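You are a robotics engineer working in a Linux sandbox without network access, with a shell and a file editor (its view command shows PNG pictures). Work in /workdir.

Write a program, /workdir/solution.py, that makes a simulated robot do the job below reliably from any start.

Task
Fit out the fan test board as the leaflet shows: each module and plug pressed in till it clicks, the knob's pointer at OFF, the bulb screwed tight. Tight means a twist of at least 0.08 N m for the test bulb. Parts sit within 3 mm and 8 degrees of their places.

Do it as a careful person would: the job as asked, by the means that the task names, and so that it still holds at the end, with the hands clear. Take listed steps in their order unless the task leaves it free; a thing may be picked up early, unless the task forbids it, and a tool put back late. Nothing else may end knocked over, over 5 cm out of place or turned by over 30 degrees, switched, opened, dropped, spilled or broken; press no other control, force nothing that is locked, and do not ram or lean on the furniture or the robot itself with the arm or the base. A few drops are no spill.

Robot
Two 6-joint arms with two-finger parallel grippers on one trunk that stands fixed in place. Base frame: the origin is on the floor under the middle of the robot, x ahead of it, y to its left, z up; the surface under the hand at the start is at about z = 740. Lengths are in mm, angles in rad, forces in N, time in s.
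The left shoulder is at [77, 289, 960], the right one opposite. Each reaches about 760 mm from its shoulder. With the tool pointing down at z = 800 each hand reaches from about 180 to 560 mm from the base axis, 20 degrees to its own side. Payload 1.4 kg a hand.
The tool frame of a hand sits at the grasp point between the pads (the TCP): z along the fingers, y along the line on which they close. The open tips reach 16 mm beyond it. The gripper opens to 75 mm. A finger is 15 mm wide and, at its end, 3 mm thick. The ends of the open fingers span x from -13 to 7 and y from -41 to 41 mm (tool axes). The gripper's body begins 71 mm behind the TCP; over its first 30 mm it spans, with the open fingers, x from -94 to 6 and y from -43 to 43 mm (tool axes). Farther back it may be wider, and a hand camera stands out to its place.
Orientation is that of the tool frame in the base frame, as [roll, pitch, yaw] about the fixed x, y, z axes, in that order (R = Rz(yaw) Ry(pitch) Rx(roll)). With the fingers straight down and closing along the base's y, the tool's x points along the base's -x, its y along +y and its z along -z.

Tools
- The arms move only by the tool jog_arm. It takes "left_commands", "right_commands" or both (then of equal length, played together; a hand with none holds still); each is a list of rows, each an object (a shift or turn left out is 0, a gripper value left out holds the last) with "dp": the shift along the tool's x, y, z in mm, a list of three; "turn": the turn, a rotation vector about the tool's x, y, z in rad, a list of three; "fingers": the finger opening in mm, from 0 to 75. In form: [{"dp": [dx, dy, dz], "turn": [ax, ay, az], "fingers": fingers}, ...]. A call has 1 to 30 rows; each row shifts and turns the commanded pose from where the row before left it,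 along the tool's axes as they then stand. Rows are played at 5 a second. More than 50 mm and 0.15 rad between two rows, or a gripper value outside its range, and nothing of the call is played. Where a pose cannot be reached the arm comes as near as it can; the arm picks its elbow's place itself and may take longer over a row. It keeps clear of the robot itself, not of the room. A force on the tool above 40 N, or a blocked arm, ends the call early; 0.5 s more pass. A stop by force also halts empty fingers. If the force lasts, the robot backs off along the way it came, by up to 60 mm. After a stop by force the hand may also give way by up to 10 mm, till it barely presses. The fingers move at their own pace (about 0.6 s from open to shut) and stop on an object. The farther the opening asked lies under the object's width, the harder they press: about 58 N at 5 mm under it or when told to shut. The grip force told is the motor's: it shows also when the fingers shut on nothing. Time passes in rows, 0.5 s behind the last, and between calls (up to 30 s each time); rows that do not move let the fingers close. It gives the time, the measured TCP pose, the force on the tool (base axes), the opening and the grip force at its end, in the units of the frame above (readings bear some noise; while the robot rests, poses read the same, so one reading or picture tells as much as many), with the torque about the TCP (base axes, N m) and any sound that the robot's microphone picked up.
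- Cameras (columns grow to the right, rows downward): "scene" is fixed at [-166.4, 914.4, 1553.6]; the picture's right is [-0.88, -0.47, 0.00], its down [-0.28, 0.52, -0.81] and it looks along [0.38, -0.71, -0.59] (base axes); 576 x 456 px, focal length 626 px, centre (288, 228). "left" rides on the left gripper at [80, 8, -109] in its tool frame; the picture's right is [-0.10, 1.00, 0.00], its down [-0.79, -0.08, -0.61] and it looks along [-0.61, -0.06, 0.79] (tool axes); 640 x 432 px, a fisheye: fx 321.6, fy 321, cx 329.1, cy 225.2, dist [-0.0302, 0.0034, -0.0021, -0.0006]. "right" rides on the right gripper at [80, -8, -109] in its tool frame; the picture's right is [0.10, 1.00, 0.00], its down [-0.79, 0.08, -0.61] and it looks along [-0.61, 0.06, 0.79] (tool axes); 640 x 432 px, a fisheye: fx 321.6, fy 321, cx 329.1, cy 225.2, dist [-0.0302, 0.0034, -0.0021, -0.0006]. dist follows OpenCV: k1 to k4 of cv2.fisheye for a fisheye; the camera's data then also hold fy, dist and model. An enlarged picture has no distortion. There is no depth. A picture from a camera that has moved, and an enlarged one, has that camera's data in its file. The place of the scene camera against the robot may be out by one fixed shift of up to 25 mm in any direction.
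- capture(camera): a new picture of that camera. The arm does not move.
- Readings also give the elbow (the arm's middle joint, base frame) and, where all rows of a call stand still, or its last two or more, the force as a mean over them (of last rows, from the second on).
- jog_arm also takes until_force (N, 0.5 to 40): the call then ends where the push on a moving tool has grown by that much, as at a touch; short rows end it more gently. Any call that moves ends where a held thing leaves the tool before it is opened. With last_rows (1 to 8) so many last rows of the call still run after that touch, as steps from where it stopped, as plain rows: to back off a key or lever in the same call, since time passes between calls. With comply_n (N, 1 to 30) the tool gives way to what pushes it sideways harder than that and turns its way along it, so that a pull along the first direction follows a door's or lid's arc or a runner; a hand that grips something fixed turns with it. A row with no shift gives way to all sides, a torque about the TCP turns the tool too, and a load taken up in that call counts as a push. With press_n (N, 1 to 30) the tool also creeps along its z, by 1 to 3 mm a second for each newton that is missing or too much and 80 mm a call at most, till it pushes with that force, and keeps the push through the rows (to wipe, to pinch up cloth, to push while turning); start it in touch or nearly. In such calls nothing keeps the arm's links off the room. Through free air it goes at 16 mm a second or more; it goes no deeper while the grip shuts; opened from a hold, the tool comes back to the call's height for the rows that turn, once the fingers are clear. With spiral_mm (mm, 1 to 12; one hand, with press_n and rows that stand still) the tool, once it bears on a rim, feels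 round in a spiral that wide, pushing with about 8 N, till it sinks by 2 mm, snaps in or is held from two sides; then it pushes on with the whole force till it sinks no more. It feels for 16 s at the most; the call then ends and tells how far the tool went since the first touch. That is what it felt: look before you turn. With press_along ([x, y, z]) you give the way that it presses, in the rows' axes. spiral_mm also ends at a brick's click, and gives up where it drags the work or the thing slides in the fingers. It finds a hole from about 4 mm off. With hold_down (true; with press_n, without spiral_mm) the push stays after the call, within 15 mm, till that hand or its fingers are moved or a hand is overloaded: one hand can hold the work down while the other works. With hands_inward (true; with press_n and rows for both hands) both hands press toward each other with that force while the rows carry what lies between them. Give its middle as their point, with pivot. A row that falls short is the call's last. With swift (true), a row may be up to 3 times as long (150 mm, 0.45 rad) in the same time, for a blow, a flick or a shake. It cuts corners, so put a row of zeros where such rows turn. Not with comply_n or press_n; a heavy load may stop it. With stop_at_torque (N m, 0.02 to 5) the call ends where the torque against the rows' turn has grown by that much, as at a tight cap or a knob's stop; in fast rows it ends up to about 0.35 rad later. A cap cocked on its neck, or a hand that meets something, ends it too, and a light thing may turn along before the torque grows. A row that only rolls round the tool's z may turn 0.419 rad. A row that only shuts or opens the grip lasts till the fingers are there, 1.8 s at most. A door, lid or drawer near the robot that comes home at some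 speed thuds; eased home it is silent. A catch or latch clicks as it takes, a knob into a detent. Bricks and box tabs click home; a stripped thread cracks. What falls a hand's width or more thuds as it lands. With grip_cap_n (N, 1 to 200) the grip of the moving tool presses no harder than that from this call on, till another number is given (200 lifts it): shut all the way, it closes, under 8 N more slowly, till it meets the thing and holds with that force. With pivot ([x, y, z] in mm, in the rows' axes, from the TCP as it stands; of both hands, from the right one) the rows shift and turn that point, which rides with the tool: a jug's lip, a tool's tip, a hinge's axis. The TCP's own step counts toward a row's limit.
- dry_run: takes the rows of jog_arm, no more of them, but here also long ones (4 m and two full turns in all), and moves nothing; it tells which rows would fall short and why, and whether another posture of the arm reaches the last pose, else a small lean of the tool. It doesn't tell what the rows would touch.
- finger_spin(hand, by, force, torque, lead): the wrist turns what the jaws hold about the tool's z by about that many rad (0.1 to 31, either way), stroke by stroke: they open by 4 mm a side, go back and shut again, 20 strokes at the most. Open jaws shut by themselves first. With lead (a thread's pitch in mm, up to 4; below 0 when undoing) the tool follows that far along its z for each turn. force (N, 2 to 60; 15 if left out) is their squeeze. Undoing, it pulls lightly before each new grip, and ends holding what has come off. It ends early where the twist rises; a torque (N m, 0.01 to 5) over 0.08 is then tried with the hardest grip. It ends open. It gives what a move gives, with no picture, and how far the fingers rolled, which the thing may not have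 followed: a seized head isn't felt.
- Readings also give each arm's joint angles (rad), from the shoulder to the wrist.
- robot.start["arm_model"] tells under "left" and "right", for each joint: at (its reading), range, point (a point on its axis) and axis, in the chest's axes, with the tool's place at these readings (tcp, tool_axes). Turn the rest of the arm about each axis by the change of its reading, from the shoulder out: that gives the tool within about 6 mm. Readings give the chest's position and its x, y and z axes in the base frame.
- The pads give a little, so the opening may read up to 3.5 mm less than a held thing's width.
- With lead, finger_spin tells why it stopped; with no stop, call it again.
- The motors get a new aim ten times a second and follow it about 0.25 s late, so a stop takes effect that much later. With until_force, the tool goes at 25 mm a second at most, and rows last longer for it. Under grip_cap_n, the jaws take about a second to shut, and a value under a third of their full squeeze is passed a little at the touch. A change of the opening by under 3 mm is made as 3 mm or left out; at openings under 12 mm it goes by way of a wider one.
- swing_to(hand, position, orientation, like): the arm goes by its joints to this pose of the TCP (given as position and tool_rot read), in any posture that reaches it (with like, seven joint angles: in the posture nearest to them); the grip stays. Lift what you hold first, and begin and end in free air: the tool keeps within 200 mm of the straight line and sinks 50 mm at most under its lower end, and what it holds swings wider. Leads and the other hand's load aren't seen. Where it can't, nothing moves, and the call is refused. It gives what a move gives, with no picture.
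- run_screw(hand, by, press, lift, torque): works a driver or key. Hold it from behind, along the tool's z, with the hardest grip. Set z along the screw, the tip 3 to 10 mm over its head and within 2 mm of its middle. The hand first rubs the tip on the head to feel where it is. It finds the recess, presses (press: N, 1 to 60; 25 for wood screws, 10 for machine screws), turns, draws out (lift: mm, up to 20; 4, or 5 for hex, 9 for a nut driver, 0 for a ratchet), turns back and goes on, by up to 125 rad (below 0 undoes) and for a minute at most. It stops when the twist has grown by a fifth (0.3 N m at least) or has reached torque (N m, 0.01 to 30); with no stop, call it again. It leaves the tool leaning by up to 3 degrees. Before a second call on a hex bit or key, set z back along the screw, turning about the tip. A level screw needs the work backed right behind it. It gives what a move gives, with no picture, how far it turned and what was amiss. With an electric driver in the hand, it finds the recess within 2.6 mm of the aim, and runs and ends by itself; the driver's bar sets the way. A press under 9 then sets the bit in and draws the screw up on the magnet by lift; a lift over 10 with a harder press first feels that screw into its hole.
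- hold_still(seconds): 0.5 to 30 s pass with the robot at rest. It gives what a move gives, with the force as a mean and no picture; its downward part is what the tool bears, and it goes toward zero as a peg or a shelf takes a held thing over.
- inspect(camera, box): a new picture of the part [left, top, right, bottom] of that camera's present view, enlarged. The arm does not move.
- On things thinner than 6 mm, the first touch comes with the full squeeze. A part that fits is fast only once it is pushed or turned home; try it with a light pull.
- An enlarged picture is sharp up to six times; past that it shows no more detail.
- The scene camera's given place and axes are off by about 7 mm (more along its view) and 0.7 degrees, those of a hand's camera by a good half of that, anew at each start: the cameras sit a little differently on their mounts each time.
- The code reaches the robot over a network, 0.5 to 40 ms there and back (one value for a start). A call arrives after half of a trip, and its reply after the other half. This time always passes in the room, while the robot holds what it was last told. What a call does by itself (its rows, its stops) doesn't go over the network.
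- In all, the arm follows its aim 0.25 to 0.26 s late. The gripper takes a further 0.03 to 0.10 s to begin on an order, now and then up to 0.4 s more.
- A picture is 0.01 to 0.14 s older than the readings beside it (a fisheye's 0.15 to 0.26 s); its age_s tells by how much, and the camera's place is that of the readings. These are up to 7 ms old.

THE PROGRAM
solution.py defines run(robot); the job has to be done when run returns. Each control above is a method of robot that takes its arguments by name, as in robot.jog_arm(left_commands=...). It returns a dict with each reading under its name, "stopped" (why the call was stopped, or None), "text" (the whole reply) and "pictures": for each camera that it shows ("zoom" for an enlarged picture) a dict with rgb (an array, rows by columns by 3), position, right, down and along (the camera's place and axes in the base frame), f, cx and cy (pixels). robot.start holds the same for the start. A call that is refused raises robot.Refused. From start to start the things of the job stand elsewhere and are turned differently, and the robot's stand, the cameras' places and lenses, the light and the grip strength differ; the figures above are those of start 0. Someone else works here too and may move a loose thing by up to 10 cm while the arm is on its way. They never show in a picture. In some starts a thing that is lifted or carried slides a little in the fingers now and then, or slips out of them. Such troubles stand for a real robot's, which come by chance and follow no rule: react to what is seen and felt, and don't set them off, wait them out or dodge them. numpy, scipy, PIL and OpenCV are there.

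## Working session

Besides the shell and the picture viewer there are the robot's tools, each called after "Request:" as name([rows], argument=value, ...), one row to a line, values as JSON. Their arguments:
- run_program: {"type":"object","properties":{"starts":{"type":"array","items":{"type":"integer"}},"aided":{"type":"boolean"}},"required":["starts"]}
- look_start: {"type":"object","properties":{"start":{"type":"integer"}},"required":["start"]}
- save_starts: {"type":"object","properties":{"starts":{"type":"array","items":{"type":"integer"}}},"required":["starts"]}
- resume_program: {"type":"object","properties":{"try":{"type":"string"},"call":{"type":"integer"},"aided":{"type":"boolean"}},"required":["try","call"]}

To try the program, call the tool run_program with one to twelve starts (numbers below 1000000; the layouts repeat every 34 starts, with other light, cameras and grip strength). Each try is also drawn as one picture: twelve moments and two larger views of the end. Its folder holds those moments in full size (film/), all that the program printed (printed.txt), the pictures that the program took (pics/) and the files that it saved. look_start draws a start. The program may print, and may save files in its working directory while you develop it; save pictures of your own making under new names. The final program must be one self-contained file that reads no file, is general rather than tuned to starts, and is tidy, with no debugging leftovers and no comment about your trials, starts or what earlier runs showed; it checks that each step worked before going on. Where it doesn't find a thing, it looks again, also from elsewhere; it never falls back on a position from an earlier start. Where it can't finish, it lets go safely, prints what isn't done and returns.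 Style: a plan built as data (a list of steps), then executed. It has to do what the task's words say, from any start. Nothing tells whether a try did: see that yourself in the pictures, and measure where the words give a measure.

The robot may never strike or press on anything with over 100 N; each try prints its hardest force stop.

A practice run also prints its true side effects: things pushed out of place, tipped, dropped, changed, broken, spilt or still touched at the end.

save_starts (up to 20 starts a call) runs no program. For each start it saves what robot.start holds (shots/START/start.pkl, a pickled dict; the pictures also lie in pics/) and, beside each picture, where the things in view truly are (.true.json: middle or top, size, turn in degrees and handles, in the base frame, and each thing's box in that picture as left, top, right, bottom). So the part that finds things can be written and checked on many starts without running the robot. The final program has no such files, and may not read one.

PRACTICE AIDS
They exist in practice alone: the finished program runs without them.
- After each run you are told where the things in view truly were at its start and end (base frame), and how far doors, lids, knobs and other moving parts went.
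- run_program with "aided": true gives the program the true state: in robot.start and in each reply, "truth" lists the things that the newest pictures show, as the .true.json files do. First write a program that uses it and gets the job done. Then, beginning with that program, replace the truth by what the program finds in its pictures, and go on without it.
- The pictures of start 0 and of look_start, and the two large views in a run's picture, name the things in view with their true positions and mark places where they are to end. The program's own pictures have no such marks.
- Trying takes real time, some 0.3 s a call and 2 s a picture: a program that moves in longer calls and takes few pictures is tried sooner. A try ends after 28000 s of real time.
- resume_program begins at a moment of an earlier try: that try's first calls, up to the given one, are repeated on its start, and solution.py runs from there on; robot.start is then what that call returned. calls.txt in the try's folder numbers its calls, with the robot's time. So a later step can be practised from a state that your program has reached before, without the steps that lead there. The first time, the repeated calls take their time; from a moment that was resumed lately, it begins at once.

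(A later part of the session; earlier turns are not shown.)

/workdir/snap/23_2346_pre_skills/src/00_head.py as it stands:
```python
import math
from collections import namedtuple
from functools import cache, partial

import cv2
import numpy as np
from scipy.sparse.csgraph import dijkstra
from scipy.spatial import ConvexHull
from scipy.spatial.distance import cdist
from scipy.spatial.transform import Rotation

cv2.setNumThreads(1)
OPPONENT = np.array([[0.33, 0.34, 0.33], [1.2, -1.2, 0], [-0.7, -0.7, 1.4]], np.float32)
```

```bash
cd /workdir && head -62 runs/015_start8/printed.txt | cut -c1-115; head -20 runs/015_start8/calls.txt | tail -8; cat runs/015_start8/pics/02*_zoom.json | tr -d ' \n' | cut -c1-500
```

```text
q [25.29 47.62 61.15 62.43 94.19 23.91] load [-0.   11.99  5.55  0.2  -0.02  0.  ]
joint 5
cmd  0.00 read  0.00 link  0.00  read-link -0.00  cmd-link -0.00  others [0. 0. 0. 0. 0.]
cmd  0.15 read -0.00 link  0.00  read-link -0.00  cmd-link  0.15  others [ 0.   -0.03  0.08 -0.02  0.  ]
cmd  0.40 read -0.00 link -0.00  read-link -0.00  cmd-link  0.40  others [-0.1  -0.    0.    0.    0.01]
cmd  0.80 read  0.08 link  0.00  read-link  0.08  cmd-link  0.80  others [-0.02  0.    0.01  0.01 -0.01]
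cmd  1.20 read  0.07 link  0.00  read-link  0.07  cmd-link  1.20  others [-0.11  0.01  0.02  0.01  0.  ]
cmd  1.60 read  0.19 link  0.09  read-link  0.10  cmd-link  1.51  others [-0.12 -0.02  0.09 -0.01 -0.  ]
cmd  2.00 read  0.67 link  0.52  read-link  0.14  cmd-link  1.48  others [-0.07  0.02  0.02  0.02 -0.02]
cmd  1.40 read  0.67 link  0.53  read-link  0.15  cmd-link  0.87  others [0.01 0.02 0.01 0.02 0.01]
cmd  1.10 read  0.67 link  0.53  read-link  0.14  cmd-link  0.57  others [ 0.06 -0.    0.01  0.03  0.02]
cmd  0.90 read  0.56 link  0.53  read-link  0.03  cmd-link  0.37  others [ 0.    0.01 -0.04  0.03  0.  ]
cmd  0.75 read  0.56 link  0.53  read-link  0.03  cmd-link  0.22  others [-0.09 -0.01 -0.01  0.01  0.01]
cmd  0.60 read  0.56 link  0.53  read-link  0.03  cmd-link  0.07  others [ 0.01 -0.01 -0.    0.01  0.  ]
cmd  0.45 read  0.45 link  0.53  read-link -0.08  cmd-link -0.08  others [-0.11 -0.02 -0.01  0.    0.  ]
cmd  0.30 read  0.46 link  0.53  read-link -0.07  cmd-link -0.23  others [-0.02 -0.01 -0.05  0.02 -0.01]
cmd  0.10 read  0.46 link  0.53  read-link -0.07  cmd-link -0.43  others [-0.01 -0.01 -0.06  0.02 -0.01]
cmd -0.20 read  0.40 link  0.53  read-link -0.13  cmd-link -0.73  others [-0.02 -0.01 -0.06  0.01 -0.01]
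cmd -0.60 read  0.40 link  0.52  read-link -0.12  cmd-link -1.12  others [-0.02 -0.02 -0.06  0.02  0.03]
cmd -1.00 read  0.05 link  0.32  read-link -0.27  cmd-link -1.32  others [ 0.   -0.01 -0.07 -0.01 -0.  ]
cmd -1.40 read -0.14 link  0.23  read-link -0.37  cmd-link -1.63  others [ 0.01 -0.01 -0.06  0.01  0.  ]
cmd -0.80 read -0.22 link -0.02  read-link -0.20  cmd-link -0.78  others [-0.1  -0.01 -0.07  0.01  0.01]
cmd -0.50 read -0.13 link -0.03  read-link -0.11  cmd-link -0.47  others [-0.01 -0.01 -0.07  0.   -0.  ]
cmd -0.30 read -0.14 link -0.03  read-link -0.11  cmd-link -0.27  others [-0.09 -0.01 -0.06  0.01  0.01]
cmd -0.10 read -0.14 link -0.03  read-link -0.11  cmd-link -0.07  others [-0.09 -0.02 -0.07  0.01  0.01]
cmd  0.20 read -0.02 link -0.03  read-link  0.01  cmd-link  0.23  others [-0.02 -0.03 -0.07 -0.    0.03]
cmd  1.90 read  0.47 link  0.18  read-link  0.29  cmd-link  1.72  others [-0.01 -0.03 -0.07 -0.   -0.01]
cmd  0.70 read  0.58 link  0.48  read-link  0.10  cmd-link  0.22  others [ 0.05 -0.02 -0.07  0.    0.01]
cmd -1.30 read -0.50 link -0.11  read-link -0.39  cmd-link -1.19  others [-0.02 -0.02 -0.07  0.   -0.01]
cmd  0.00 read -0.32 link -0.33  read-link  0.01  cmd-link  0.33  others [-0.01 -0.02 -0.07 -0.01 -0.  ]
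joint 1
cmd  0.00 read  0.00 link -0.00  read-link  0.00  cmd-link  0.00  others [0. 0. 0. 0. 0.]
cmd  0.07 read -0.00 link  0.00  read-link -0.00  cmd-link  0.07  others [-0.07  0.03  0.01  0.   -0.  ]
cmd  0.20 read  0.01 link  0.01  read-link  0.01  cmd-link  0.19  others [-0.07  0.02  0.   -0.    0.01]
cmd  0.40 read  0.08 link  0.01  read-link  0.07  cmd-link  0.39  others [-0.07  0.02  0.    0.01  0.02]
cmd  0.60 read  0.34 link  0.21  read-link  0.13  cmd-link  0.39  others [-0.07  0.02  0.   -0.    0.02]
cmd  0.80 read  0.39 link  0.33  read-link  0.07  cmd-link  0.47  others [-0.07  0.02  0.   -0.    0.03]
cmd  1.00 read  0.71 link  0.61  read-link  0.10  cmd-link  0.39  others [-0.07  0.01 -0.01  0.01  0.04]
cmd  0.70 read  0.64 link  0.62  read-link  0.02  cmd-link  0.08  others [-0.07  0.02 -0.    0.    0.02]
cmd  0.55 read  0.52 link  0.62  read-link -0.10  cmd-link -0.07  others [-0.08  0.02  0.01  0.    0.02]
cmd  0.45 read  0.50 link  0.62  read-link -0.12  cmd-link -0.17  others [-0.08  0.02  0.01  0.01  0.01]
cmd  0.38 read  0.42 link  0.62  read-link -0.19  cmd-link -0.24  others [-0.08  0.02  0.01 -0.01  0.01]
cmd  0.30 read  0.41 link  0.62  read-link -0.20  cmd-link -0.32  others [-0.08  0.02  0.01 -0.    0.  ]
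cmd  0.23 read  0.40 link  0.61  read-link -0.22  cmd-link -0.39  others [-0.07  0.02  0.01  0.   -0.  ]
cmd  0.15 read  0.34 link  0.61  read-link -0.26  cmd-link -0.46  others [-0.08  0.01 -0.    0.01  0.02]
cmd  0.05 read  0.34 link  0.60  read-link -0.26  cmd-link -0.55  others [-0.08  0.01 -0.    0.01  0.02]
cmd -0.10 read  0.33 link  0.59  read-link -0.26  cmd-link -0.69  others [-0.08  0.02  0.    0.01  0.01]
cmd -0.30 read  0.20 link  0.50  read-link -0.29  cmd-link -0.80  others [-0.08  0.01  0.    0.01  0.01]
cmd -0.50 read -0.06 link  0.21  read-link -0.27  cmd-link -0.71  others [-0.09  0.02  0.01  0.    0.01]
cmd -0.70 read -0.32 link -0.05  read-link -0.28  cmd-link -0.65  others [-0.07  0.02  0.01  0.01  0.02]
cmd -0.40 read -0.30 link -0.07  read-link -0.24  cmd-link -0.33  others [-0.08  0.03 -0.04  0.01  0.01]
cmd -0.25 read -0.30 link -0.07  read-link -0.23  cmd-link -0.18  others [-0.08  0.02 -0.04  0.01  0.01]
cmd -0.15 read -0.20 link -0.07  read-link -0.13  cmd-link -0.08  others [-0.09  0.02 -0.04  0.01  0.01]
cmd -0.05 read -0.19 link -0.07  read-link -0.12  cmd-link  0.02  others [-0.11  0.06 -0.05  0.01  0.01]
cmd  0.10 read -0.06 link -0.07  read-link  0.01  cmd-link  0.17  others [-0.1   0.06 -0.06  0.01  0.02]
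cmd  0.95 read  0.53 link  0.42  read-link  0.11  cmd-link  0.53  others [-0.1   0.07 -0.05  0.    0.02]
cmd  0.35 read  0.32 link  0.48  read-link -0.16  cmd-link -0.13  others [-0.1   0.06 -0.06  0.01  0.01]
cmd -0.65 read -0.39 link -0.07  read-link -0.32  cmd-link -0.58  others [-0.1   0.07 -0.05  0.    0.  ]
cmd  0.00 read -0.18 link -0.13  read-link -0.06  cmd-link  0.13  others [-0.08  0.02  0.   -0.03  0.01]
joint 4
cmd  0.00 read -0.00 link -0.00  read-link  0.00  cmd-link  0.00  others [-0.  0. -0.  0. -0.]
cmd  0.17 read -0.00 link -0.02  read-link  0.01  cmd-link  0.18  others [-0.   -0.01 -0.01 -0.01 -0.  ]
13 15.5 s jog_arm
14 15.5 s inspect
15 16.5 s jog_arm
16 16.5 s inspect
17 17.4 s jog_arm
18 17.5 s inspect
19 18.4 s jog_arm
20 18.4 s inspect
{"position":[378.6,107.2,966.7],"right":[0.1116,0.9935,0.0217],"down":[0.6727,-0.0916,0.7342],"along":[0.7314,-0.0674,-0.6786],"f":572.1,"cx":349.5,"cy":589.8,"age_s":0.192}{"position":[378.7,107.4,966.6],"right":[0.1111,0.9935,0.0236],"down":[0.6718,-0.0926,0.7349],"along":[0.7323,-0.0659,-0.6778],"f":572.1,"cx":352.3,"cy":590.2,"age_s":0.197}{"position":[378.8,107.7,966.0],"right":[0.1106,0.9934,0.0304],"down":[0.6699,-0.0972,0.736],"along":[0.7342,-0.061,-0.6762],"f":567.5,"cx":359.2,"cy":591
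```

```bash
cd /workdir; ls; ls src dev; wc -l src/*.py
```

```text
__pycache__
build.sh
dev
kin0.py
mont.py
pics
runs
shots
snap
snap.sh
solution.py
src
start0
tab.py
tmp
dev:
a3.py
a3b.py
b1.py
b2.py
ba.py
c1.py
c2.py
d1.py
d2.py
d3.py
d4.py
dim.py
e1.py
e2.py
e3.py
e4.py
e5.py
e6.py
err.py
err2.py
err2b.py
err3.py
err3b.py
err4.py
err5.py
f1.py
f2.py
fake.py
g1.py
g2.py
h1.py
j1.py
j2.py
j3.py
k1.py
k2.py
k3.py
k4.py
kin.py
lib.py
m1.py
o1.py
o2.py
o3.py
o4.py
p1.py
p2.py
p3.py
p4.py
p5.py
quads.py
r1.py
rect.py
t_log.py
t_survey.py
t_x1.py
t_x2.py
t_x3.py
t_x4.py
v1.py
x1.py

src:
00_head.py
10_geom.py
20_shapes.py
25_catalogue.py
30_vision.py
35_kinematics.py
40_hand.py
45_room.py
47_find.py
50_arm.py
55_grasp.py
60_cell.py
65_plan.py
70_sight.py
75_hands.py
   15 src/00_head.py
   94 src/10_geom.py
  127 src/20_shapes.py
  106 src/25_catalogue.py
  125 src/30_vision.py
  116 src/35_kinematics.py
   51 src/40_hand.py
   48 src/45_room.py
  193 src/47_find.py
  184 src/50_arm.py
   44 src/55_grasp.py
   72 src/60_cell.py
   96 src/65_plan.py
   95 src/70_sight.py
  155 src/75_hands.py
 1521 total
```

```bash
cd /workdir; cat src/00_head.py src/10_geom.py src/20_shapes.py
```

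```text
import math
from collections import namedtuple
from contextlib import suppress
from functools import cache, partial

import cv2
import numpy as np
from scipy.sparse.csgraph import dijkstra
from scipy.spatial import ConvexHull
from scipy.spatial.distance import cdist
from scipy.spatial.transform import Rotation

cv2.setNumThreads(1)
OPPONENT = np.array([[0.33, 0.34, 0.33], [1.2, -1.2, 0], [-0.7, -0.7, 1.4]], np.float32)

# ---------------------------------------------------------------- rigid motions, one or many at a time

def norm(v):
    return np.sqrt(np.square(v).sum(-1))


def unit(v):
    return v / np.maximum(norm(v)[..., None], 1e-12)


def about(axis, angle):
    R, i, j = np.zeros(np.shape(angle) + (3, 3)), (axis + 1) % 3, (axis + 2) % 3
    R[..., axis, axis] = 1
    R[..., i, i] = R[..., j, j] = np.cos(angle)
    R[..., j, i] = np.sin(angle)
    R[..., i, j] = -R[..., j, i]
    return R


rx, ry, rz = (partial(about, axis) for axis in range(3))


def frame(R=np.eye(3), p=(0, 0, 0)):
    T = np.zeros(np.broadcast_shapes(np.shape(R)[:-2], np.shape(p)[:-1]) + (4, 4))
    T[..., :3, :3], T[..., :3, 3], T[..., 3, 3] = R, p, 1
    return T


def shift(x=0, y=0, z=0):
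    return frame(p=np.stack(np.broadcast_arrays(x, y, z), -1))


def inv(T):
    R = T[..., :3, :3].swapaxes(-1, -2)
    return frame(R, -(R @ T[..., :3, 3:])[..., 0])


def apply(T, points):
    return np.asarray(points) @ T[..., :3, :3].swapaxes(-1, -2) + (T[..., :3, 3] if np.ndim(points) == 1 else T[..., None, :3, 3])


def turn(vector):
    return Rotation.from_rotvec(np.array(vector, float)).as_matrix()


def turn_of(R):
    return Rotation.from_matrix(np.array(R)).as_rotvec()


def twist(x):
    """The motion made of a shift x[:3] and a rotation vector x[3:]."""
    return frame(turn(x[..., 3:]), x[..., :3])


def twist_of(T):
    return np.concatenate([T[..., :3, 3], turn_of(T[..., :3, :3])], -1)


def offset(now, goal):
    """The shift and the turn, along the base's axes, from one pose to another."""
    return np.r_[goal[:3, 3] - now[:3, 3], turn_of(goal[:3, :3] @ now[:3, :3].T)]


def between(start, goal, shares):
    step = np.multiply.outer(shares, offset(start, goal))
    return frame(turn(step[..., 3:]) @ start[:3, :3], start[:3, 3] + step[..., :3])


def adjoint(T):
    """Carries small twists from the frame T into the frame that T is given in."""
    R, (x, y, z) = T[:3, :3], T[:3, 3]
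    A = np.zeros((6, 6))
    A[:3, :3] = A[3:, 3:] = R
    A[:3, 3:] = np.array([[0, -z, y], [z, 0, -x], [-y, x, 0]]) @ R
    return A


def stiffness(mm, degrees):
    """Information matrix of a pose that is known to so many mm and degrees along its axes."""
    return np.diag(1 / np.r_[np.broadcast_to(mm, 3), np.radians(np.broadcast_to(degrees, 3))] ** 2)


def wrap(a):
    return (a + np.pi) % (2 * np.pi) - np.pi


def heading(v):
    return np.arctan2(v[..., 1], v[..., 0])


def grid(*axes):
    return np.stack(np.meshgrid(*axes, indexing="ij"), -1).reshape(-1, len(axes)).astype(float)


# ---------------------------------------------------------------- shapes

def circle(r, x=0, y=0, n=24):
    a = np.arange(n) * 2 * np.pi / n
    return np.c_[x + r * np.cos(a), y + r * np.sin(a)]


def rounded(corners, r, inset=0):
    """Outline of a counter-clockwise polygon with corners rounded to radius r."""
    corners = np.asarray(corners, float)
    along = unit(np.roll(corners, -1, 0) - corners)
    outward = np.c_[along[:, 1], -along[:, 0]]
    points = []
    for corner, a, b in zip(corners, np.roll(outward, 1, 0), outward):
        centre = corner - r * (a + b) / (1 + a @ b)
        points += [centre + (r - inset) * unit(a + t * (b - a)) for t in (0, 0.36, 0.64, 1)]
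    return np.array(points)


def rect(w, d, x=0, y=0):
    return np.array([[-w, -d], [w, -d], [w, d], [-w, d]]) / 2 + [x, y]


def at(outline, z):
    return np.c_[outline, np.full(len(outline), z)]


def prism(outline, bottom, top):
    return [at(outline, bottom), at(outline, top)]


def lathe(profile, x=0, y=0, n=24):
    return [at(circle(r, x, y, n), z) for r, z in profile]


def pillow(corners, r, bottom, top, fillet):
    """A prism with rounded corners and filleted top and bottom edges."""
    steps = [(fillet * (1 - math.sin(a)), fillet * (1 - math.cos(a))) for a in np.linspace(0, np.pi / 2, 4)]
    return ([at(rounded(corners, r, i), bottom + h) for i, h in steps]
            + [at(rounded(corners, r, i), top - h) for i, h in steps[::-1]])


class Shape:
    """Convex solids, each lofted through rings, and outlines drawn on them, as sampled edges."""

    def __init__(self, solids, marks=(), spacing=2.0):
        self.hulls, edges = [], []
        for rings in solids:
            a = np.array(rings, float)
            b = np.roll(a, -1, 1)
            sides = unit(np.cross(b[1:] - a[:-1], a[1:] - b[:-1]))
            ends = [sign * unit(np.cross(a[k], b[k]).sum(0)) for sign, k in ((-1, 0), (1, -1))]
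            normals = np.vstack([sides.reshape(-1, 3), ends])
            self.hulls.append(np.c_[normals, (a.reshape(-1, 3) @ normals.T).max(0)])
            faces = np.concatenate([np.broadcast_to(ends[0], a[:1].shape), sides, np.broadcast_to(ends[1], a[:1].shape)])
            for p, q, m, n in ((a, b, faces[:-1], faces[1:]), (a[:-1], a[1:], sides, np.roll(sides, 1, 1))):
                edges.append(np.concatenate([p, q, m, n, (m * n).sum(-1, keepdims=True) < 0.78], -1).reshape(-1, 13))
        for ring, normal in marks:
            normal = np.broadcast_to(normal, ring.shape)
            sides = np.c_[ring, np.roll(ring, -1, 0), normal, normal, np.ones(len(ring))]
            edges.append(sides if len(ring) > 2 else sides[:1])
        edges = np.vstack(edges)
        length = np.linalg.norm(edges[:, 3:6] - edges[:, :3], axis=1)
        count = np.ceil(length / spacing + 0.013).astype(int)
        owner = np.repeat(np.arange(len(edges)), count)
        t = ((np.arange(len(owner)) - (np.cumsum(count) - count)[owner] + 0.5) / count[owner])[:, None]
        edges = edges[owner]
        self.points = edges[:, :3] * (1 - t) + edges[:, 3:6] * t
        self.tangents = unit(edges[:, 3:6] - edges[:, :3])
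        self.faces = edges[:, 6:9], edges[:, 9:12]
        self.sharp = edges[:, 12] > 0
        self.weights = (length / count)[owner]
        self.corners = np.vstack([np.vstack(rings) for rings in solids] or [ring for ring, _ in marks])
        self.low, self.high = self.corners.min(0), self.corners.max(0)
        self.centre = (self.low + self.high) / 2
        self.radius = norm(self.corners - self.centre).max()
        self.volume = sum(ConvexHull(np.vstack(rings)).volume for rings in solids)

    def hides(self, points, eye, margin):
        """Which points lie behind the shape, grown by margin, as seen from eye."""
        hidden = np.zeros(len(points), bool)
        for hull in self.hulls:
            near = points @ hull[:, :3].T - hull[:, 3] - margin
            step = near - (hull[:, :3] @ eye - hull[:, 3] - margin)
            t = near / np.where(abs(step) < 1e-9, 1e-9, step)
            hidden |= np.where(step > 0, t, 0).max(1, initial=0) < np.where(step > 0, 1, t).min(1, initial=1)
        return hidden

    def seen_from(self, eye):
        """Indices of the edge samples that show from eye, and which of them lie on the outline."""
        rays = eye - self.points
        a, b = ((face * rays).sum(1) > 0 for face in self.faces)
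        index = np.flatnonzero((a != b) | (a & self.sharp))
        index = index[~self.hides(self.points[index], eye, -0.12)]
        return index, (a != b)[index]

    def distance(self, points):
        """A lower bound on each point's distance from the shape."""
        return np.min([(points @ hull[:, :3].T - hull[:, 3]).max(1) for hull in self.hulls], 0)


class Thing:
    """A part or a piece of furniture; pad is the room that is left round it beyond the usual."""

    def __init__(self, kind, pose, shape=None, pad=0.0):
        self.kind, self.pose, self.shape, self.pad = kind, pose, shape or SHAPES[kind], pad

    @property
    def middle(self):
        return apply(self.pose, self.shape.centre)


def unhidden(points, eye, covers, but=None):
    """Which points are hidden from eye by none of the covers: pairs of a thing and the margin round it."""
    good = np.ones(len(points), bool)
    for thing, margin in covers:
        if thing is not but:
            back, shape = inv(thing.pose), thing.shape
            local, origin = apply(back, points), apply(back, eye)
            rays = local - origin
            t = np.clip(rays @ (shape.centre - origin) / (rays * rays).sum(1), 0, 1)
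            near = good & (norm(origin + t[:, None] * rays - shape.centre) < shape.radius + margin)
            if near.any():
                good[near] = ~shape.hides(local[near], origin, margin)
    return good
```

```bash
cd /workdir; cat src/25_catalogue.py src/30_vision.py src/35_kinematics.py
```

```text
# ---------------------------------------------------------------- the board and its parts

TABLE, PLATE = 740.0, 780.0
UP = np.array([0.0, 0.0, 1.0])
BODY, CAP = 16.0, 27.0
WINDOWS = [(-104, 35, 48), (-24, 35, 74), (52, 35, 32), (116, 35, 48), (-116, -35, 26), (-80, -35, 30),
           (-44, -35, 26), (-4, -35, 26), (27, -35, 26), (58, -35, 26), (116, -35, 48)]
PLATE_OUTLINE = rect(292, 141, 8, -1)


def drawn(outline, z):
    return at(outline, z + 0.05), UP


def board_shape():
    """The board, with x to the right and y to the back, and its origin on the plate."""
    marks = [drawn(rounded(PLATE_OUTLINE, 3), -0.05)]
    for x, y, width in WINDOWS:
        window = rect(width - 3.6, 40.4, x, y)
        marks.append(drawn(window, -0.05))
        for a, b in zip(at(window, -3), np.roll(at(window, -3), -1, 0)):
            marks.append((np.array([a + 4 * unit(b - a), b - 4 * unit(b - a)]), np.cross(UP, unit(b - a))))
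    return Shape([], marks)


def module(width, solids=(), marks=()):
    body = [at(rect(width - 6.6, 37.4), 0), *prism(rect(width - 4, 40), 1.3, BODY + 0.2)]
    return Shape([body, prism(rounded(rect(width, 44), 2), BODY, CAP), *solids], marks, 1.5)


def pin(r, top, x, y):
    return lathe([(r - 0.9, 0), (r, 1.1), (r, top + 0.3)], x, y, 10)


def blade(y):
    return [at(rect(1, 6, 0, y), 0), *prism(rect(2, 7, 0, y), 0.8, 13.3)]


def holes(*places):
    return [drawn(circle(r, x, y, 12), CAP) for r, x, y in places]


def dome(r, z, rise, start=0.0):
    return [(r * math.cos(a), z + rise * math.sin(a)) for a in np.linspace(start, 1.42, 7)]


PLUG_OUTLINE = [(-19, -18), (19, -18), (19, 2), (8, 20), (-8, 20), (-19, 2)]
SHAPES = {
    "bulb holder": module(48, [lathe([(18, CAP - 0.2), (18, 45.7)], n=32)], [drawn(circle(13.3, n=32), 45.7)]),
    "capacitor socket": module(74, marks=holes(*[(1.75, x, y) for x, y in grid([-19, 19], [-5, 5])])),
    "two-pin socket": module(32, marks=holes((2.25, 0, -8), (2.25, 0, 8))),
    "three-pin socket": module(48, marks=holes((3.75, 0, 11), (2.75, -9.5, -8), (2.75, 9.5, -8))),
    "main switch": module(26, [pillow(rect(15, 30), 2.05, 22, 31, 2)]),
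    "fuse base": module(30, marks=[drawn(rect(2.6, 7.6, 0, y), CAP) for y in (-11, 11)]),
    "pilot lamp": module(26, [lathe([(7, CAP - 0.2)] + dome(7, 28.7, 3), n=20)]),
    "rocker switch": module(26, [pillow(rect(15, 30), 2.05, 22, 31, 2)]),
    "fan regulator": module(48, [lathe([(3, CAP - 0.2), (3, 37), (2, 38)], n=16)],
                            [drawn(rect(13, 6, x, 17.35), CAP) for x in (-14.5, 14.5)]),
    "bulb": Shape([lathe([(11.7, 0), (12.7, 1.5), (12.7, 17.2)]), lathe([(14.5, 17), (17.1, 40)]),
                   lathe([(11.2, 19), (20.6, 40.5)] + dome(22.6, 49.5, 22.6, -0.15))], spacing=1.5),
    "fuse carrier": Shape([pillow(rect(18, 38), 3.05, 13, 33, 3), blade(-11), blade(11)], spacing=1.2),
    "knob": Shape([lathe([(12, 0), (12.35, 19.2)])], [drawn(rect(2.2, 9.8, 0, 6.8), 19.2)], 1.2),
    "capacitor": Shape([lathe([(12, 12), (12, 52.2), (11.2, 53)], n=32), pin(1.5, 12, 0, -5), pin(1.5, 12, 0, 5)],
                       [(at(circle(12.05, n=32), z), at(circle(1, n=32), 0)) for z in (41.4, 46.5)], 1.2),
    "neon tester": Shape([pillow(rect(22, 34), 4.05, 16.2, 38.2, 4), pin(2, 16.2, 0, -8), pin(2, 16.2, 0, 8),
                          lathe([(5, 38), (3, 41.2)], n=16)], spacing=1.2),
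    "three-pin plug": Shape([pillow(PLUG_OUTLINE, 4, 16.3, 40, 1.5), pin(3.5, 16.3, 0, 11), pin(2.5, 16.3, -9.5, -8),
                             pin(2.5, 16.3, 9.5, -8)] + [lathe([(3, 39.8), (2, 42)], x, -7, 12) for x in (-10, 0, 10)],
                            spacing=1.2),
}
BOARD = board_shape()
BOARD_BOX = Shape([prism(rect(298, 147, 8, -1), TABLE - PLATE, 0)], spacing=20)
RACKS = {"long rack": ((285, -30), Shape([prism(rect(166, 55), 0, 24)], spacing=4)),
         "short rack": ((285, 60), Shape([prism(rect(150, 60), 0, 24)], spacing=4))}

# Each kind's colour (hue against the white plate, then brightness against the table), and the number of
# turns about its axis that leave it the same (0: any turn).
WHITE, CREAM, BLACK = (0.97, 0.99, 1.04, 1.45), (1.03, 1.02, 0.95, 1.33), (0.95, 0.98, 1.07, 0.45)
LOOKS = {"bulb holder": (BLACK, 2), "capacitor socket": ((0.57, 0.87, 1.56, 0.9), 2),
         "two-pin socket": ((0.93, 0.98, 1.09, 0.98), 2), "three-pin socket": (CREAM, 1),
         "main switch": ((1.55, 0.71, 0.74, 0.72), 2), "fuse base": ((1.22, 0.91, 0.87, 0.57), 2),
         "pilot lamp": ((0.65, 1.46, 0.89, 0.72), 2), "rocker switch": (WHITE, 2), "fan regulator": (WHITE, 1),
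         "bulb": (WHITE, 0), "fuse carrier": (CREAM, 2), "knob": (BLACK, 1), "capacitor": (WHITE, 2),
         "neon tester": ((1.55, 0.9, 0.55, 0.8), 2), "three-pin plug": ((1.36, 1.13, 0.51, 0.9), 1)}
TABLE_HUE = np.array([1.115, 1.02, 0.865])
ROUND = ("bulb", "knob", "capacitor")
LOOSE = (*ROUND, "fuse carrier", "neon tester", "three-pin plug")


@cache
def rests(kind):
    """The poses in which a part can lie on a level top with its middle over the origin; upright comes first."""
    shape, order = SHAPES[kind], LOOKS[kind][1]
    heart = shape.centre + {"bulb": -8, "capacitor": 5}.get(kind, 2) * UP
    planes = ConvexHull(shape.corners - heart).equations
    feet = -planes[:, :3] * planes[:, 3:]
    planes = planes[(feet @ planes[:, :3].T + planes[:, 3]).max(1) < 0.02]
    twins = rz(np.arange(0, 2 * np.pi, 0.1 if kind in ROUND else 2 * np.pi / order))
    downs = [-UP]
    for down in planes[np.argsort(-planes[:, 3]), :3]:
        if (twins @ down @ np.transpose(downs)).max() < 0.9:
            downs.append(down)
    turns = [ry(np.pi - math.acos(min(down[2], 1))) @ rz(-heading(down)) for down in downs[1:]]
    return [frame(R, -np.r_[R[:2] @ shape.centre, (shape.corners @ R[2]).min()]) for R in [np.eye(3), *turns]]


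# ---------------------------------------------------------------- fitting shapes to pictures

class View:
    """An undistorted picture with its camera's pose and the things that may hide part of it."""

    def __init__(self, picture, camera, hand, white):
        self.rgb, self.f, self.white = picture["rgb"], picture["f"], np.float32(white)
        self.middle = np.array([picture["cx"], picture["cy"]]) - 0.5
        self.size = np.array(self.rgb.shape[1::-1])
        self.camera, self.eye, self.hand, self.covers = camera, camera[:3, 3], hand, []
        self.levels, self.maps = {}, {}

    def level(self, k):
        """Brightness and two colour differences, at 1 / 2 ** k of the full size."""
        if k not in self.levels:
            if k:
                self.levels[k] = cv2.pyrDown(self.level(k - 1))
            else:
                smooth = cv2.GaussianBlur(self.rgb.astype(np.float32), (0, 0), 0.7)
                self.levels[k] = cv2.transform(smooth, OPPONENT)
        return self.levels[k]

    def pixels(self, points):
        c = apply(inv(self.camera), points)
        return c[..., :2] / np.maximum(c[..., 2:], 1) * self.f + self.middle

    def ground(self, uv, z):
        """The points at the height z that show at these pixels."""
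        rays = np.concatenate([(uv - self.middle) / self.f, np.ones_like(uv[..., :1])], -1) @ self.camera[:3, :3].T
        return self.eye + rays * ((z - self.eye[2]) / np.minimum(rays[..., 2:], -0.02))

    def shows(self, points, but=None):
        """Which points fall in the picture and are hidden by nothing."""
        uv = self.pixels(points)
        return ((uv > 3) & (uv < self.size - 4)).all(1) & unhidden(points, self.eye, self.hand + self.covers, but)

    def move(self, motion):
        """Puts the camera and its hand elsewhere."""
        self.camera = motion @ self.camera
        self.eye = self.camera[:3, 3]
        for thing, _ in self.hand:
            thing.pose = motion @ thing.pose

    def edges(self, shape, pose, most, but=None):
        """At most so many evenly spread edge samples of the shape that show, and the share that shows."""
        index, _ = shape.seen_from(apply(inv(pose), self.eye))
        if len(index) > most:
            total = np.cumsum(shape.weights[index])
            index = index[np.searchsorted(total, (np.arange(most) + 0.5) / most * total[-1])]
        good = self.shows(apply(pose, shape.points[index]), but=but)
        return index[good], good.mean() if len(good) else 0.0

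    def lines(self, shape, pose, index):
        """Pixels and normals of edge samples, and how a twist of the shape moves them along the normals."""
        T = inv(self.camera) @ pose
        local = shape.points[index]
        c, d = apply(T, local), shape.tangents[index] @ T[:3, :3].T
        flat = c[:, :2] / c[:, 2:]
        along = unit(d[:, :2] - flat * d[:, 2:])
        normal = np.c_[-along[:, 1], along[:, 0]]
        pull = (np.c_[normal, -(normal * flat).sum(1)] * self.f / c[:, 2:]) @ T[:3, :3]
        return flat * self.f + self.middle, normal, np.c_[pull, np.cross(local, pull)]

    def crossings(self, uv, normal, reach):
        """Offsets and strengths of the picture's edges across each line, within reach pixels."""
        k = int(np.clip(math.floor(math.log2(reach / 7)), 0, 3))
        step = 2 ** k * 0.7
        count = int(reach / step) + 2
        offsets = np.arange(-count, count + 1) * step
        along = np.c_[normal[:, 1], -normal[:, 0]] * 2 ** k * 1.3
        base = uv[:, None] + offsets[:, None] * normal[:, None]
        left, mid, right = (cv2.remap(self.level(k), ((base + s * along[:, None]) / 2 ** k).astype(np.float32), None,
                                      cv2.INTER_LINEAR, borderMode=cv2.BORDER_REPLICATE) for s in (-1, 0, 1))
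        profile = (left + mid + right) / 3
        across = np.linalg.norm(profile[:, 2:] - profile[:, :-2], axis=2) / 1.4
        aslant = np.linalg.norm(left - right, axis=2)[:, 2:-2] / 2.6
        a, b, c = across[:, :-2], across[:, 1:-1], across[:, 2:]
        peak = (b > a) & (b >= c)
        fine = np.where(peak, 0.5 * (a - c) / np.minimum(a - 2 * b + c, -1e-9), 0)
        grain = 0.022 * (profile[:, 2:-2, 0] + 14)
        strength = peak * b ** 2 / (b ** 2 + 4 * aslant ** 2 + grain ** 2) * np.sqrt(b / (b.max(1, keepdims=True) + 1e-9))
        return offsets[2:-2] + fine * step, strength


Fit = namedtuple("Fit", "pose score information shown")


def fit_shape(views, shape, pose, prior, reach, but=None, most=220, riders=()):
    """Refines a pose on the edges in the views, searching reach mm at first.

    prior is the information matrix of pose, in the shape's frame; riders are things that move with it.
    """
    members = [(shape, np.eye(4), but)] + [(t.shape, inv(pose) @ t.pose, t) for t in riders]
    T, score, shown, information = pose, 0.0, 0.0, np.zeros((6, 6))
    for stage, span in enumerate([reach * 0.45 ** k for k in range(6) if reach * 0.45 ** k > 0.55] + [0.5, 0.5]):
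        if stage % 2 == 0:
            samples = [[view.edges(s, T @ place, most if s is shape else 90, own) for s, place, own in members] for view in views]
            shown = max(sample[0][1] for sample in samples)
        rows = []
        for view, sample in zip(views, samples):
            lines = [view.lines(s, T @ place, index) for (s, place, _), (index, _) in zip(members, sample)]
            uv, normal = (np.vstack([line[k] for line in lines]) for k in (0, 1))
            if len(uv) >= 8:
                pixels = max(span * view.f / norm(apply(T, shape.centre) - view.eye), 2.2)
                slopes = np.vstack([line[2] @ adjoint(inv(member[1])) for line, member in zip(lines, members)])
                rows.append((slopes, *view.crossings(uv, normal, pixels * 1.3), pixels / 2))
        if not rows:
            return Fit(T, 0.0, np.zeros((6, 6)), 0.0)
        x, away = np.zeros(6), twist_of(inv(pose) @ T)
        for _ in range(5):
            information, push, hits = np.zeros((6, 6)), np.zeros(6), []
            for slopes, offsets, strength, sigma in rows:
                w = strength * np.exp(-0.5 * ((offsets - (slopes @ x)[:, None]) / sigma) ** 2)
                total = w.sum(1)
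                goal = (w * offsets).sum(1) / (total + 1e-9)
                weight = total / (total + 0.2) / (4 * sigma ** 2)
                information += slopes.T @ (slopes * weight[:, None])
                push += slopes.T @ (goal * weight)
                hits.append(w.max(1))
            x = np.linalg.solve(information + prior, push - prior @ away)
        T = T @ twist(x)
        score = float(np.concatenate(hits).mean())
    return Fit(T, score, information, shown)


# ---------------------------------------------------------------- the arms' geometry

SIDES = {"left": 1, "right": -1}
DOWN = np.diag([-1.0, 1.0, -1.0])
JOINT_LOW = np.array([-2.5, -1.45, 0.5, -1.49, 0.1, -2.01])
JOINT_HIGH = np.array([2.9, 1.98, 2.95, 1.49, 3.04, 2.01])
FOREARM, FOREARM_RISE = math.hypot(245, 60), math.atan2(60, 245)
GEAR_PLAY = np.radians([0.17, 0.07, 0.03, 0.06, 0.12, 0.07])
GEAR_GIVE = np.radians([0, 0.05, 0, 0.31, 0.88, 0])


def chain(side, q):
    """The tool's pose, and a point and the axis of each joint, at the joint angles q."""
    R1 = rz(-side * q[..., 0])
    R2, R3, R4 = (R1 @ ry(q[..., 1:k + 2].sum(-1) - k * np.pi / 2) for k in range(3))
    R6 = R4 @ rx(side * (q[..., 4] - np.pi / 2)) @ rz(side * q[..., 5])
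    p1 = np.broadcast_to([60, 300.0 * side, 960], R1.shape[:-1])
    p2 = p1 + 20 * R1[..., 0]
    p3 = p2 + 264 * R2[..., 2]
    p4 = p3 + R3 @ [245, 0, 60]
    p5 = p4 - 74 * R4[..., 2]
    axes = [-side * R1[..., 2], R1[..., 1], R1[..., 1], R1[..., 1], side * R4[..., 0], side * R6[..., 2]]
    return frame(R6 @ DOWN, p5 + R6 @ [-44, 0, -166.3]), np.stack([p1, p2, p3, p4, p5, p5], -2), np.stack(axes, -2)


def angles(side, T):
    """The joint angles, elbow up, that give the tool's pose T; NaN beyond the arm's length."""
    wrist = apply(T, [-44, 0, -166.3]) - [60, 300.0 * side, 960]
    bearing = heading(wrist)
    R = rz(-bearing) @ T[..., :3, :3] @ DOWN
    pitch, roll = np.arctan2(R[..., 0, 2], R[..., 2, 2]), -np.arcsin(np.clip(R[..., 1, 2], -1, 1))
    spin = heading((rx(-roll) @ ry(-pitch) @ R)[..., 0])
    out, up = norm(wrist[..., :2]) - 20 + 74 * np.sin(pitch), wrist[..., 2] + 74 * np.cos(pitch)
    cosine = (out * out + up * up - 264 ** 2 - FOREARM ** 2) / (2 * 264 * FOREARM)
    bend = np.arccos(np.where(abs(cosine) < 1, cosine, np.nan))
    shoulder = np.arctan2(out, up) - np.arctan2(FOREARM * np.sin(bend), 264 + FOREARM * cosine)
    elbow = bend + FOREARM_RISE
    return np.stack([-side * bearing, shoulder, elbow, wrap(pitch - shoulder - elbow + np.pi), side * roll + np.pi / 2, side * spin], -1)


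def jacobian(side, q, point=(0, 0, 0)):
    """How a point of the tool's frame shifts, and the tool turns, with each joint."""
    T, points, axes = chain(side, q)
    return np.concatenate([np.cross(axes, apply(T, point)[..., None, :] - points), axes], -1).swapaxes(-1, -2)


def load(side, q):
    """The torques (N m) of the arm's own weight."""
    T, points, axes = chain(side, q)
    weights = np.triu(np.tile([0, 1.4, 1.0, 0.47, 0.4, 0.8], (6, 1))) * 9.81e-3
    centres = np.concatenate([(points[..., :-1, :] + points[..., 1:, :]) / 2, apply(T, [[-38, 0, -100]])], -2)
    moments = weights @ centres - weights.sum(1)[:, None] * points
    return axes[..., 1] * moments[..., 0] - axes[..., 0] * moments[..., 1]


def sag(side, q):
    """How far the gears give under that weight."""
    torque = load(side, q)
    return GEAR_GIVE * torque + np.radians([0, 0, 0, 0.11, 0, 0]) * np.tanh(torque / 0.05)


def pointing(position, yaw=0.0, tilt=0.0):
    """A tool pose with the fingers closing level, leaning by tilt from straight down towards yaw."""
    return frame(rz(yaw) @ ry(-tilt) @ DOWN, position)


class Calibration:
    """What lies between an arm's readings and the truth: joint zeros, camera mount and base."""

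    SPREAD = np.r_[np.radians([1.5, 1, 1, 3, 1.5, 1.5]), 1.5, 1.5, 5, np.radians([0.3] * 3), 3, 3, 5, np.radians([0.4, 0.5])]

    def __init__(self, side, errors=np.zeros(17)):
        self.side, self.errors = side, errors
        right, along = unit(np.array([-0.0979 * side, 0.9952, 0])), unit(np.array([-0.6095, -0.06 * side, 0.7905]))
        down = unit(np.cross(along, right))
        self.mount = frame(np.c_[np.cross(down, along), down, along], [80, 8 * side, -109.3]) @ twist(errors[6:12])
        shoulder = shift(60, 300 * side, 960)
        self.base = shoulder @ twist(np.r_[errors[12:16], errors[16] + math.radians(-1.2), 0]) @ inv(shoulder)

    def tool(self, q, play=0):
        return self.base @ chain(self.side, q + self.errors[:6] + GEAR_PLAY * play + sag(self.side, q))[0]

    def joints(self, T):
        """The joint readings at which the tool truly has the pose T; NaN out of reach."""
        q = angles(self.side, inv(self.base) @ T) - self.errors[:6]
        q = q - sag(self.side, q)
        return np.where(((q > JOINT_LOW) & (q < JOINT_HIGH)).all(-1, keepdims=True), q, np.nan)


Sighting = namedtuple("Sighting", "hand q play seen information")


def calibrate(sightings, board):
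    """Fits both arms' errors and the level board's pose to sightings of the board."""
    def misfit(hand, errors, moved):
        model = Calibration(SIDES[hand], errors)
        q, play, seen = (np.array([s[k] for s in sightings if s.hand == hand]) for k in (1, 2, 3))
        return twist_of(inv(model.tool(q, play) @ model.mount @ seen) @ board @ frame(rz(moved[3]), moved[:3]))

    x, step, slop = np.zeros(38), 1e-5, np.radians([0.08, 0.04, 0.04, 0.04, 0.05, 0.05])
    spread = np.r_[Calibration.SPREAD, Calibration.SPREAD, 100, 100, 1e-3, 1]
    for _ in range(5):
        normal, push = np.diag(1 / spread ** 2), -x / spread ** 2
        for k, hand in enumerate(SIDES):
            index = np.r_[np.arange(17) + 17 * k, 34:38]
            r = np.stack([misfit(hand, y[:17], y[17:]) for y in x[index] + np.vstack([np.zeros(21), np.eye(21) * step])], -1)
            for s, off, J in zip([s for s in sightings if s.hand == hand], r[..., 0], (r[..., 1:] - r[..., :1]) / step):
                W = np.linalg.inv(np.linalg.inv(s.information) + J[:, :6] * slop ** 2 @ J[:, :6].T)
                W = W / (1 + off @ W @ off / 12)
                normal[np.ix_(index, index)] += J.T @ W @ J
                push[index] -= J.T @ W @ off
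        x = x + np.linalg.solve(normal, push)
    models = {hand: Calibration(side, x[17 * k:17 * k + 17]) for k, (hand, side) in enumerate(SIDES.items())}
    return models, board @ frame(rz(x[37]), x[34:37])
```

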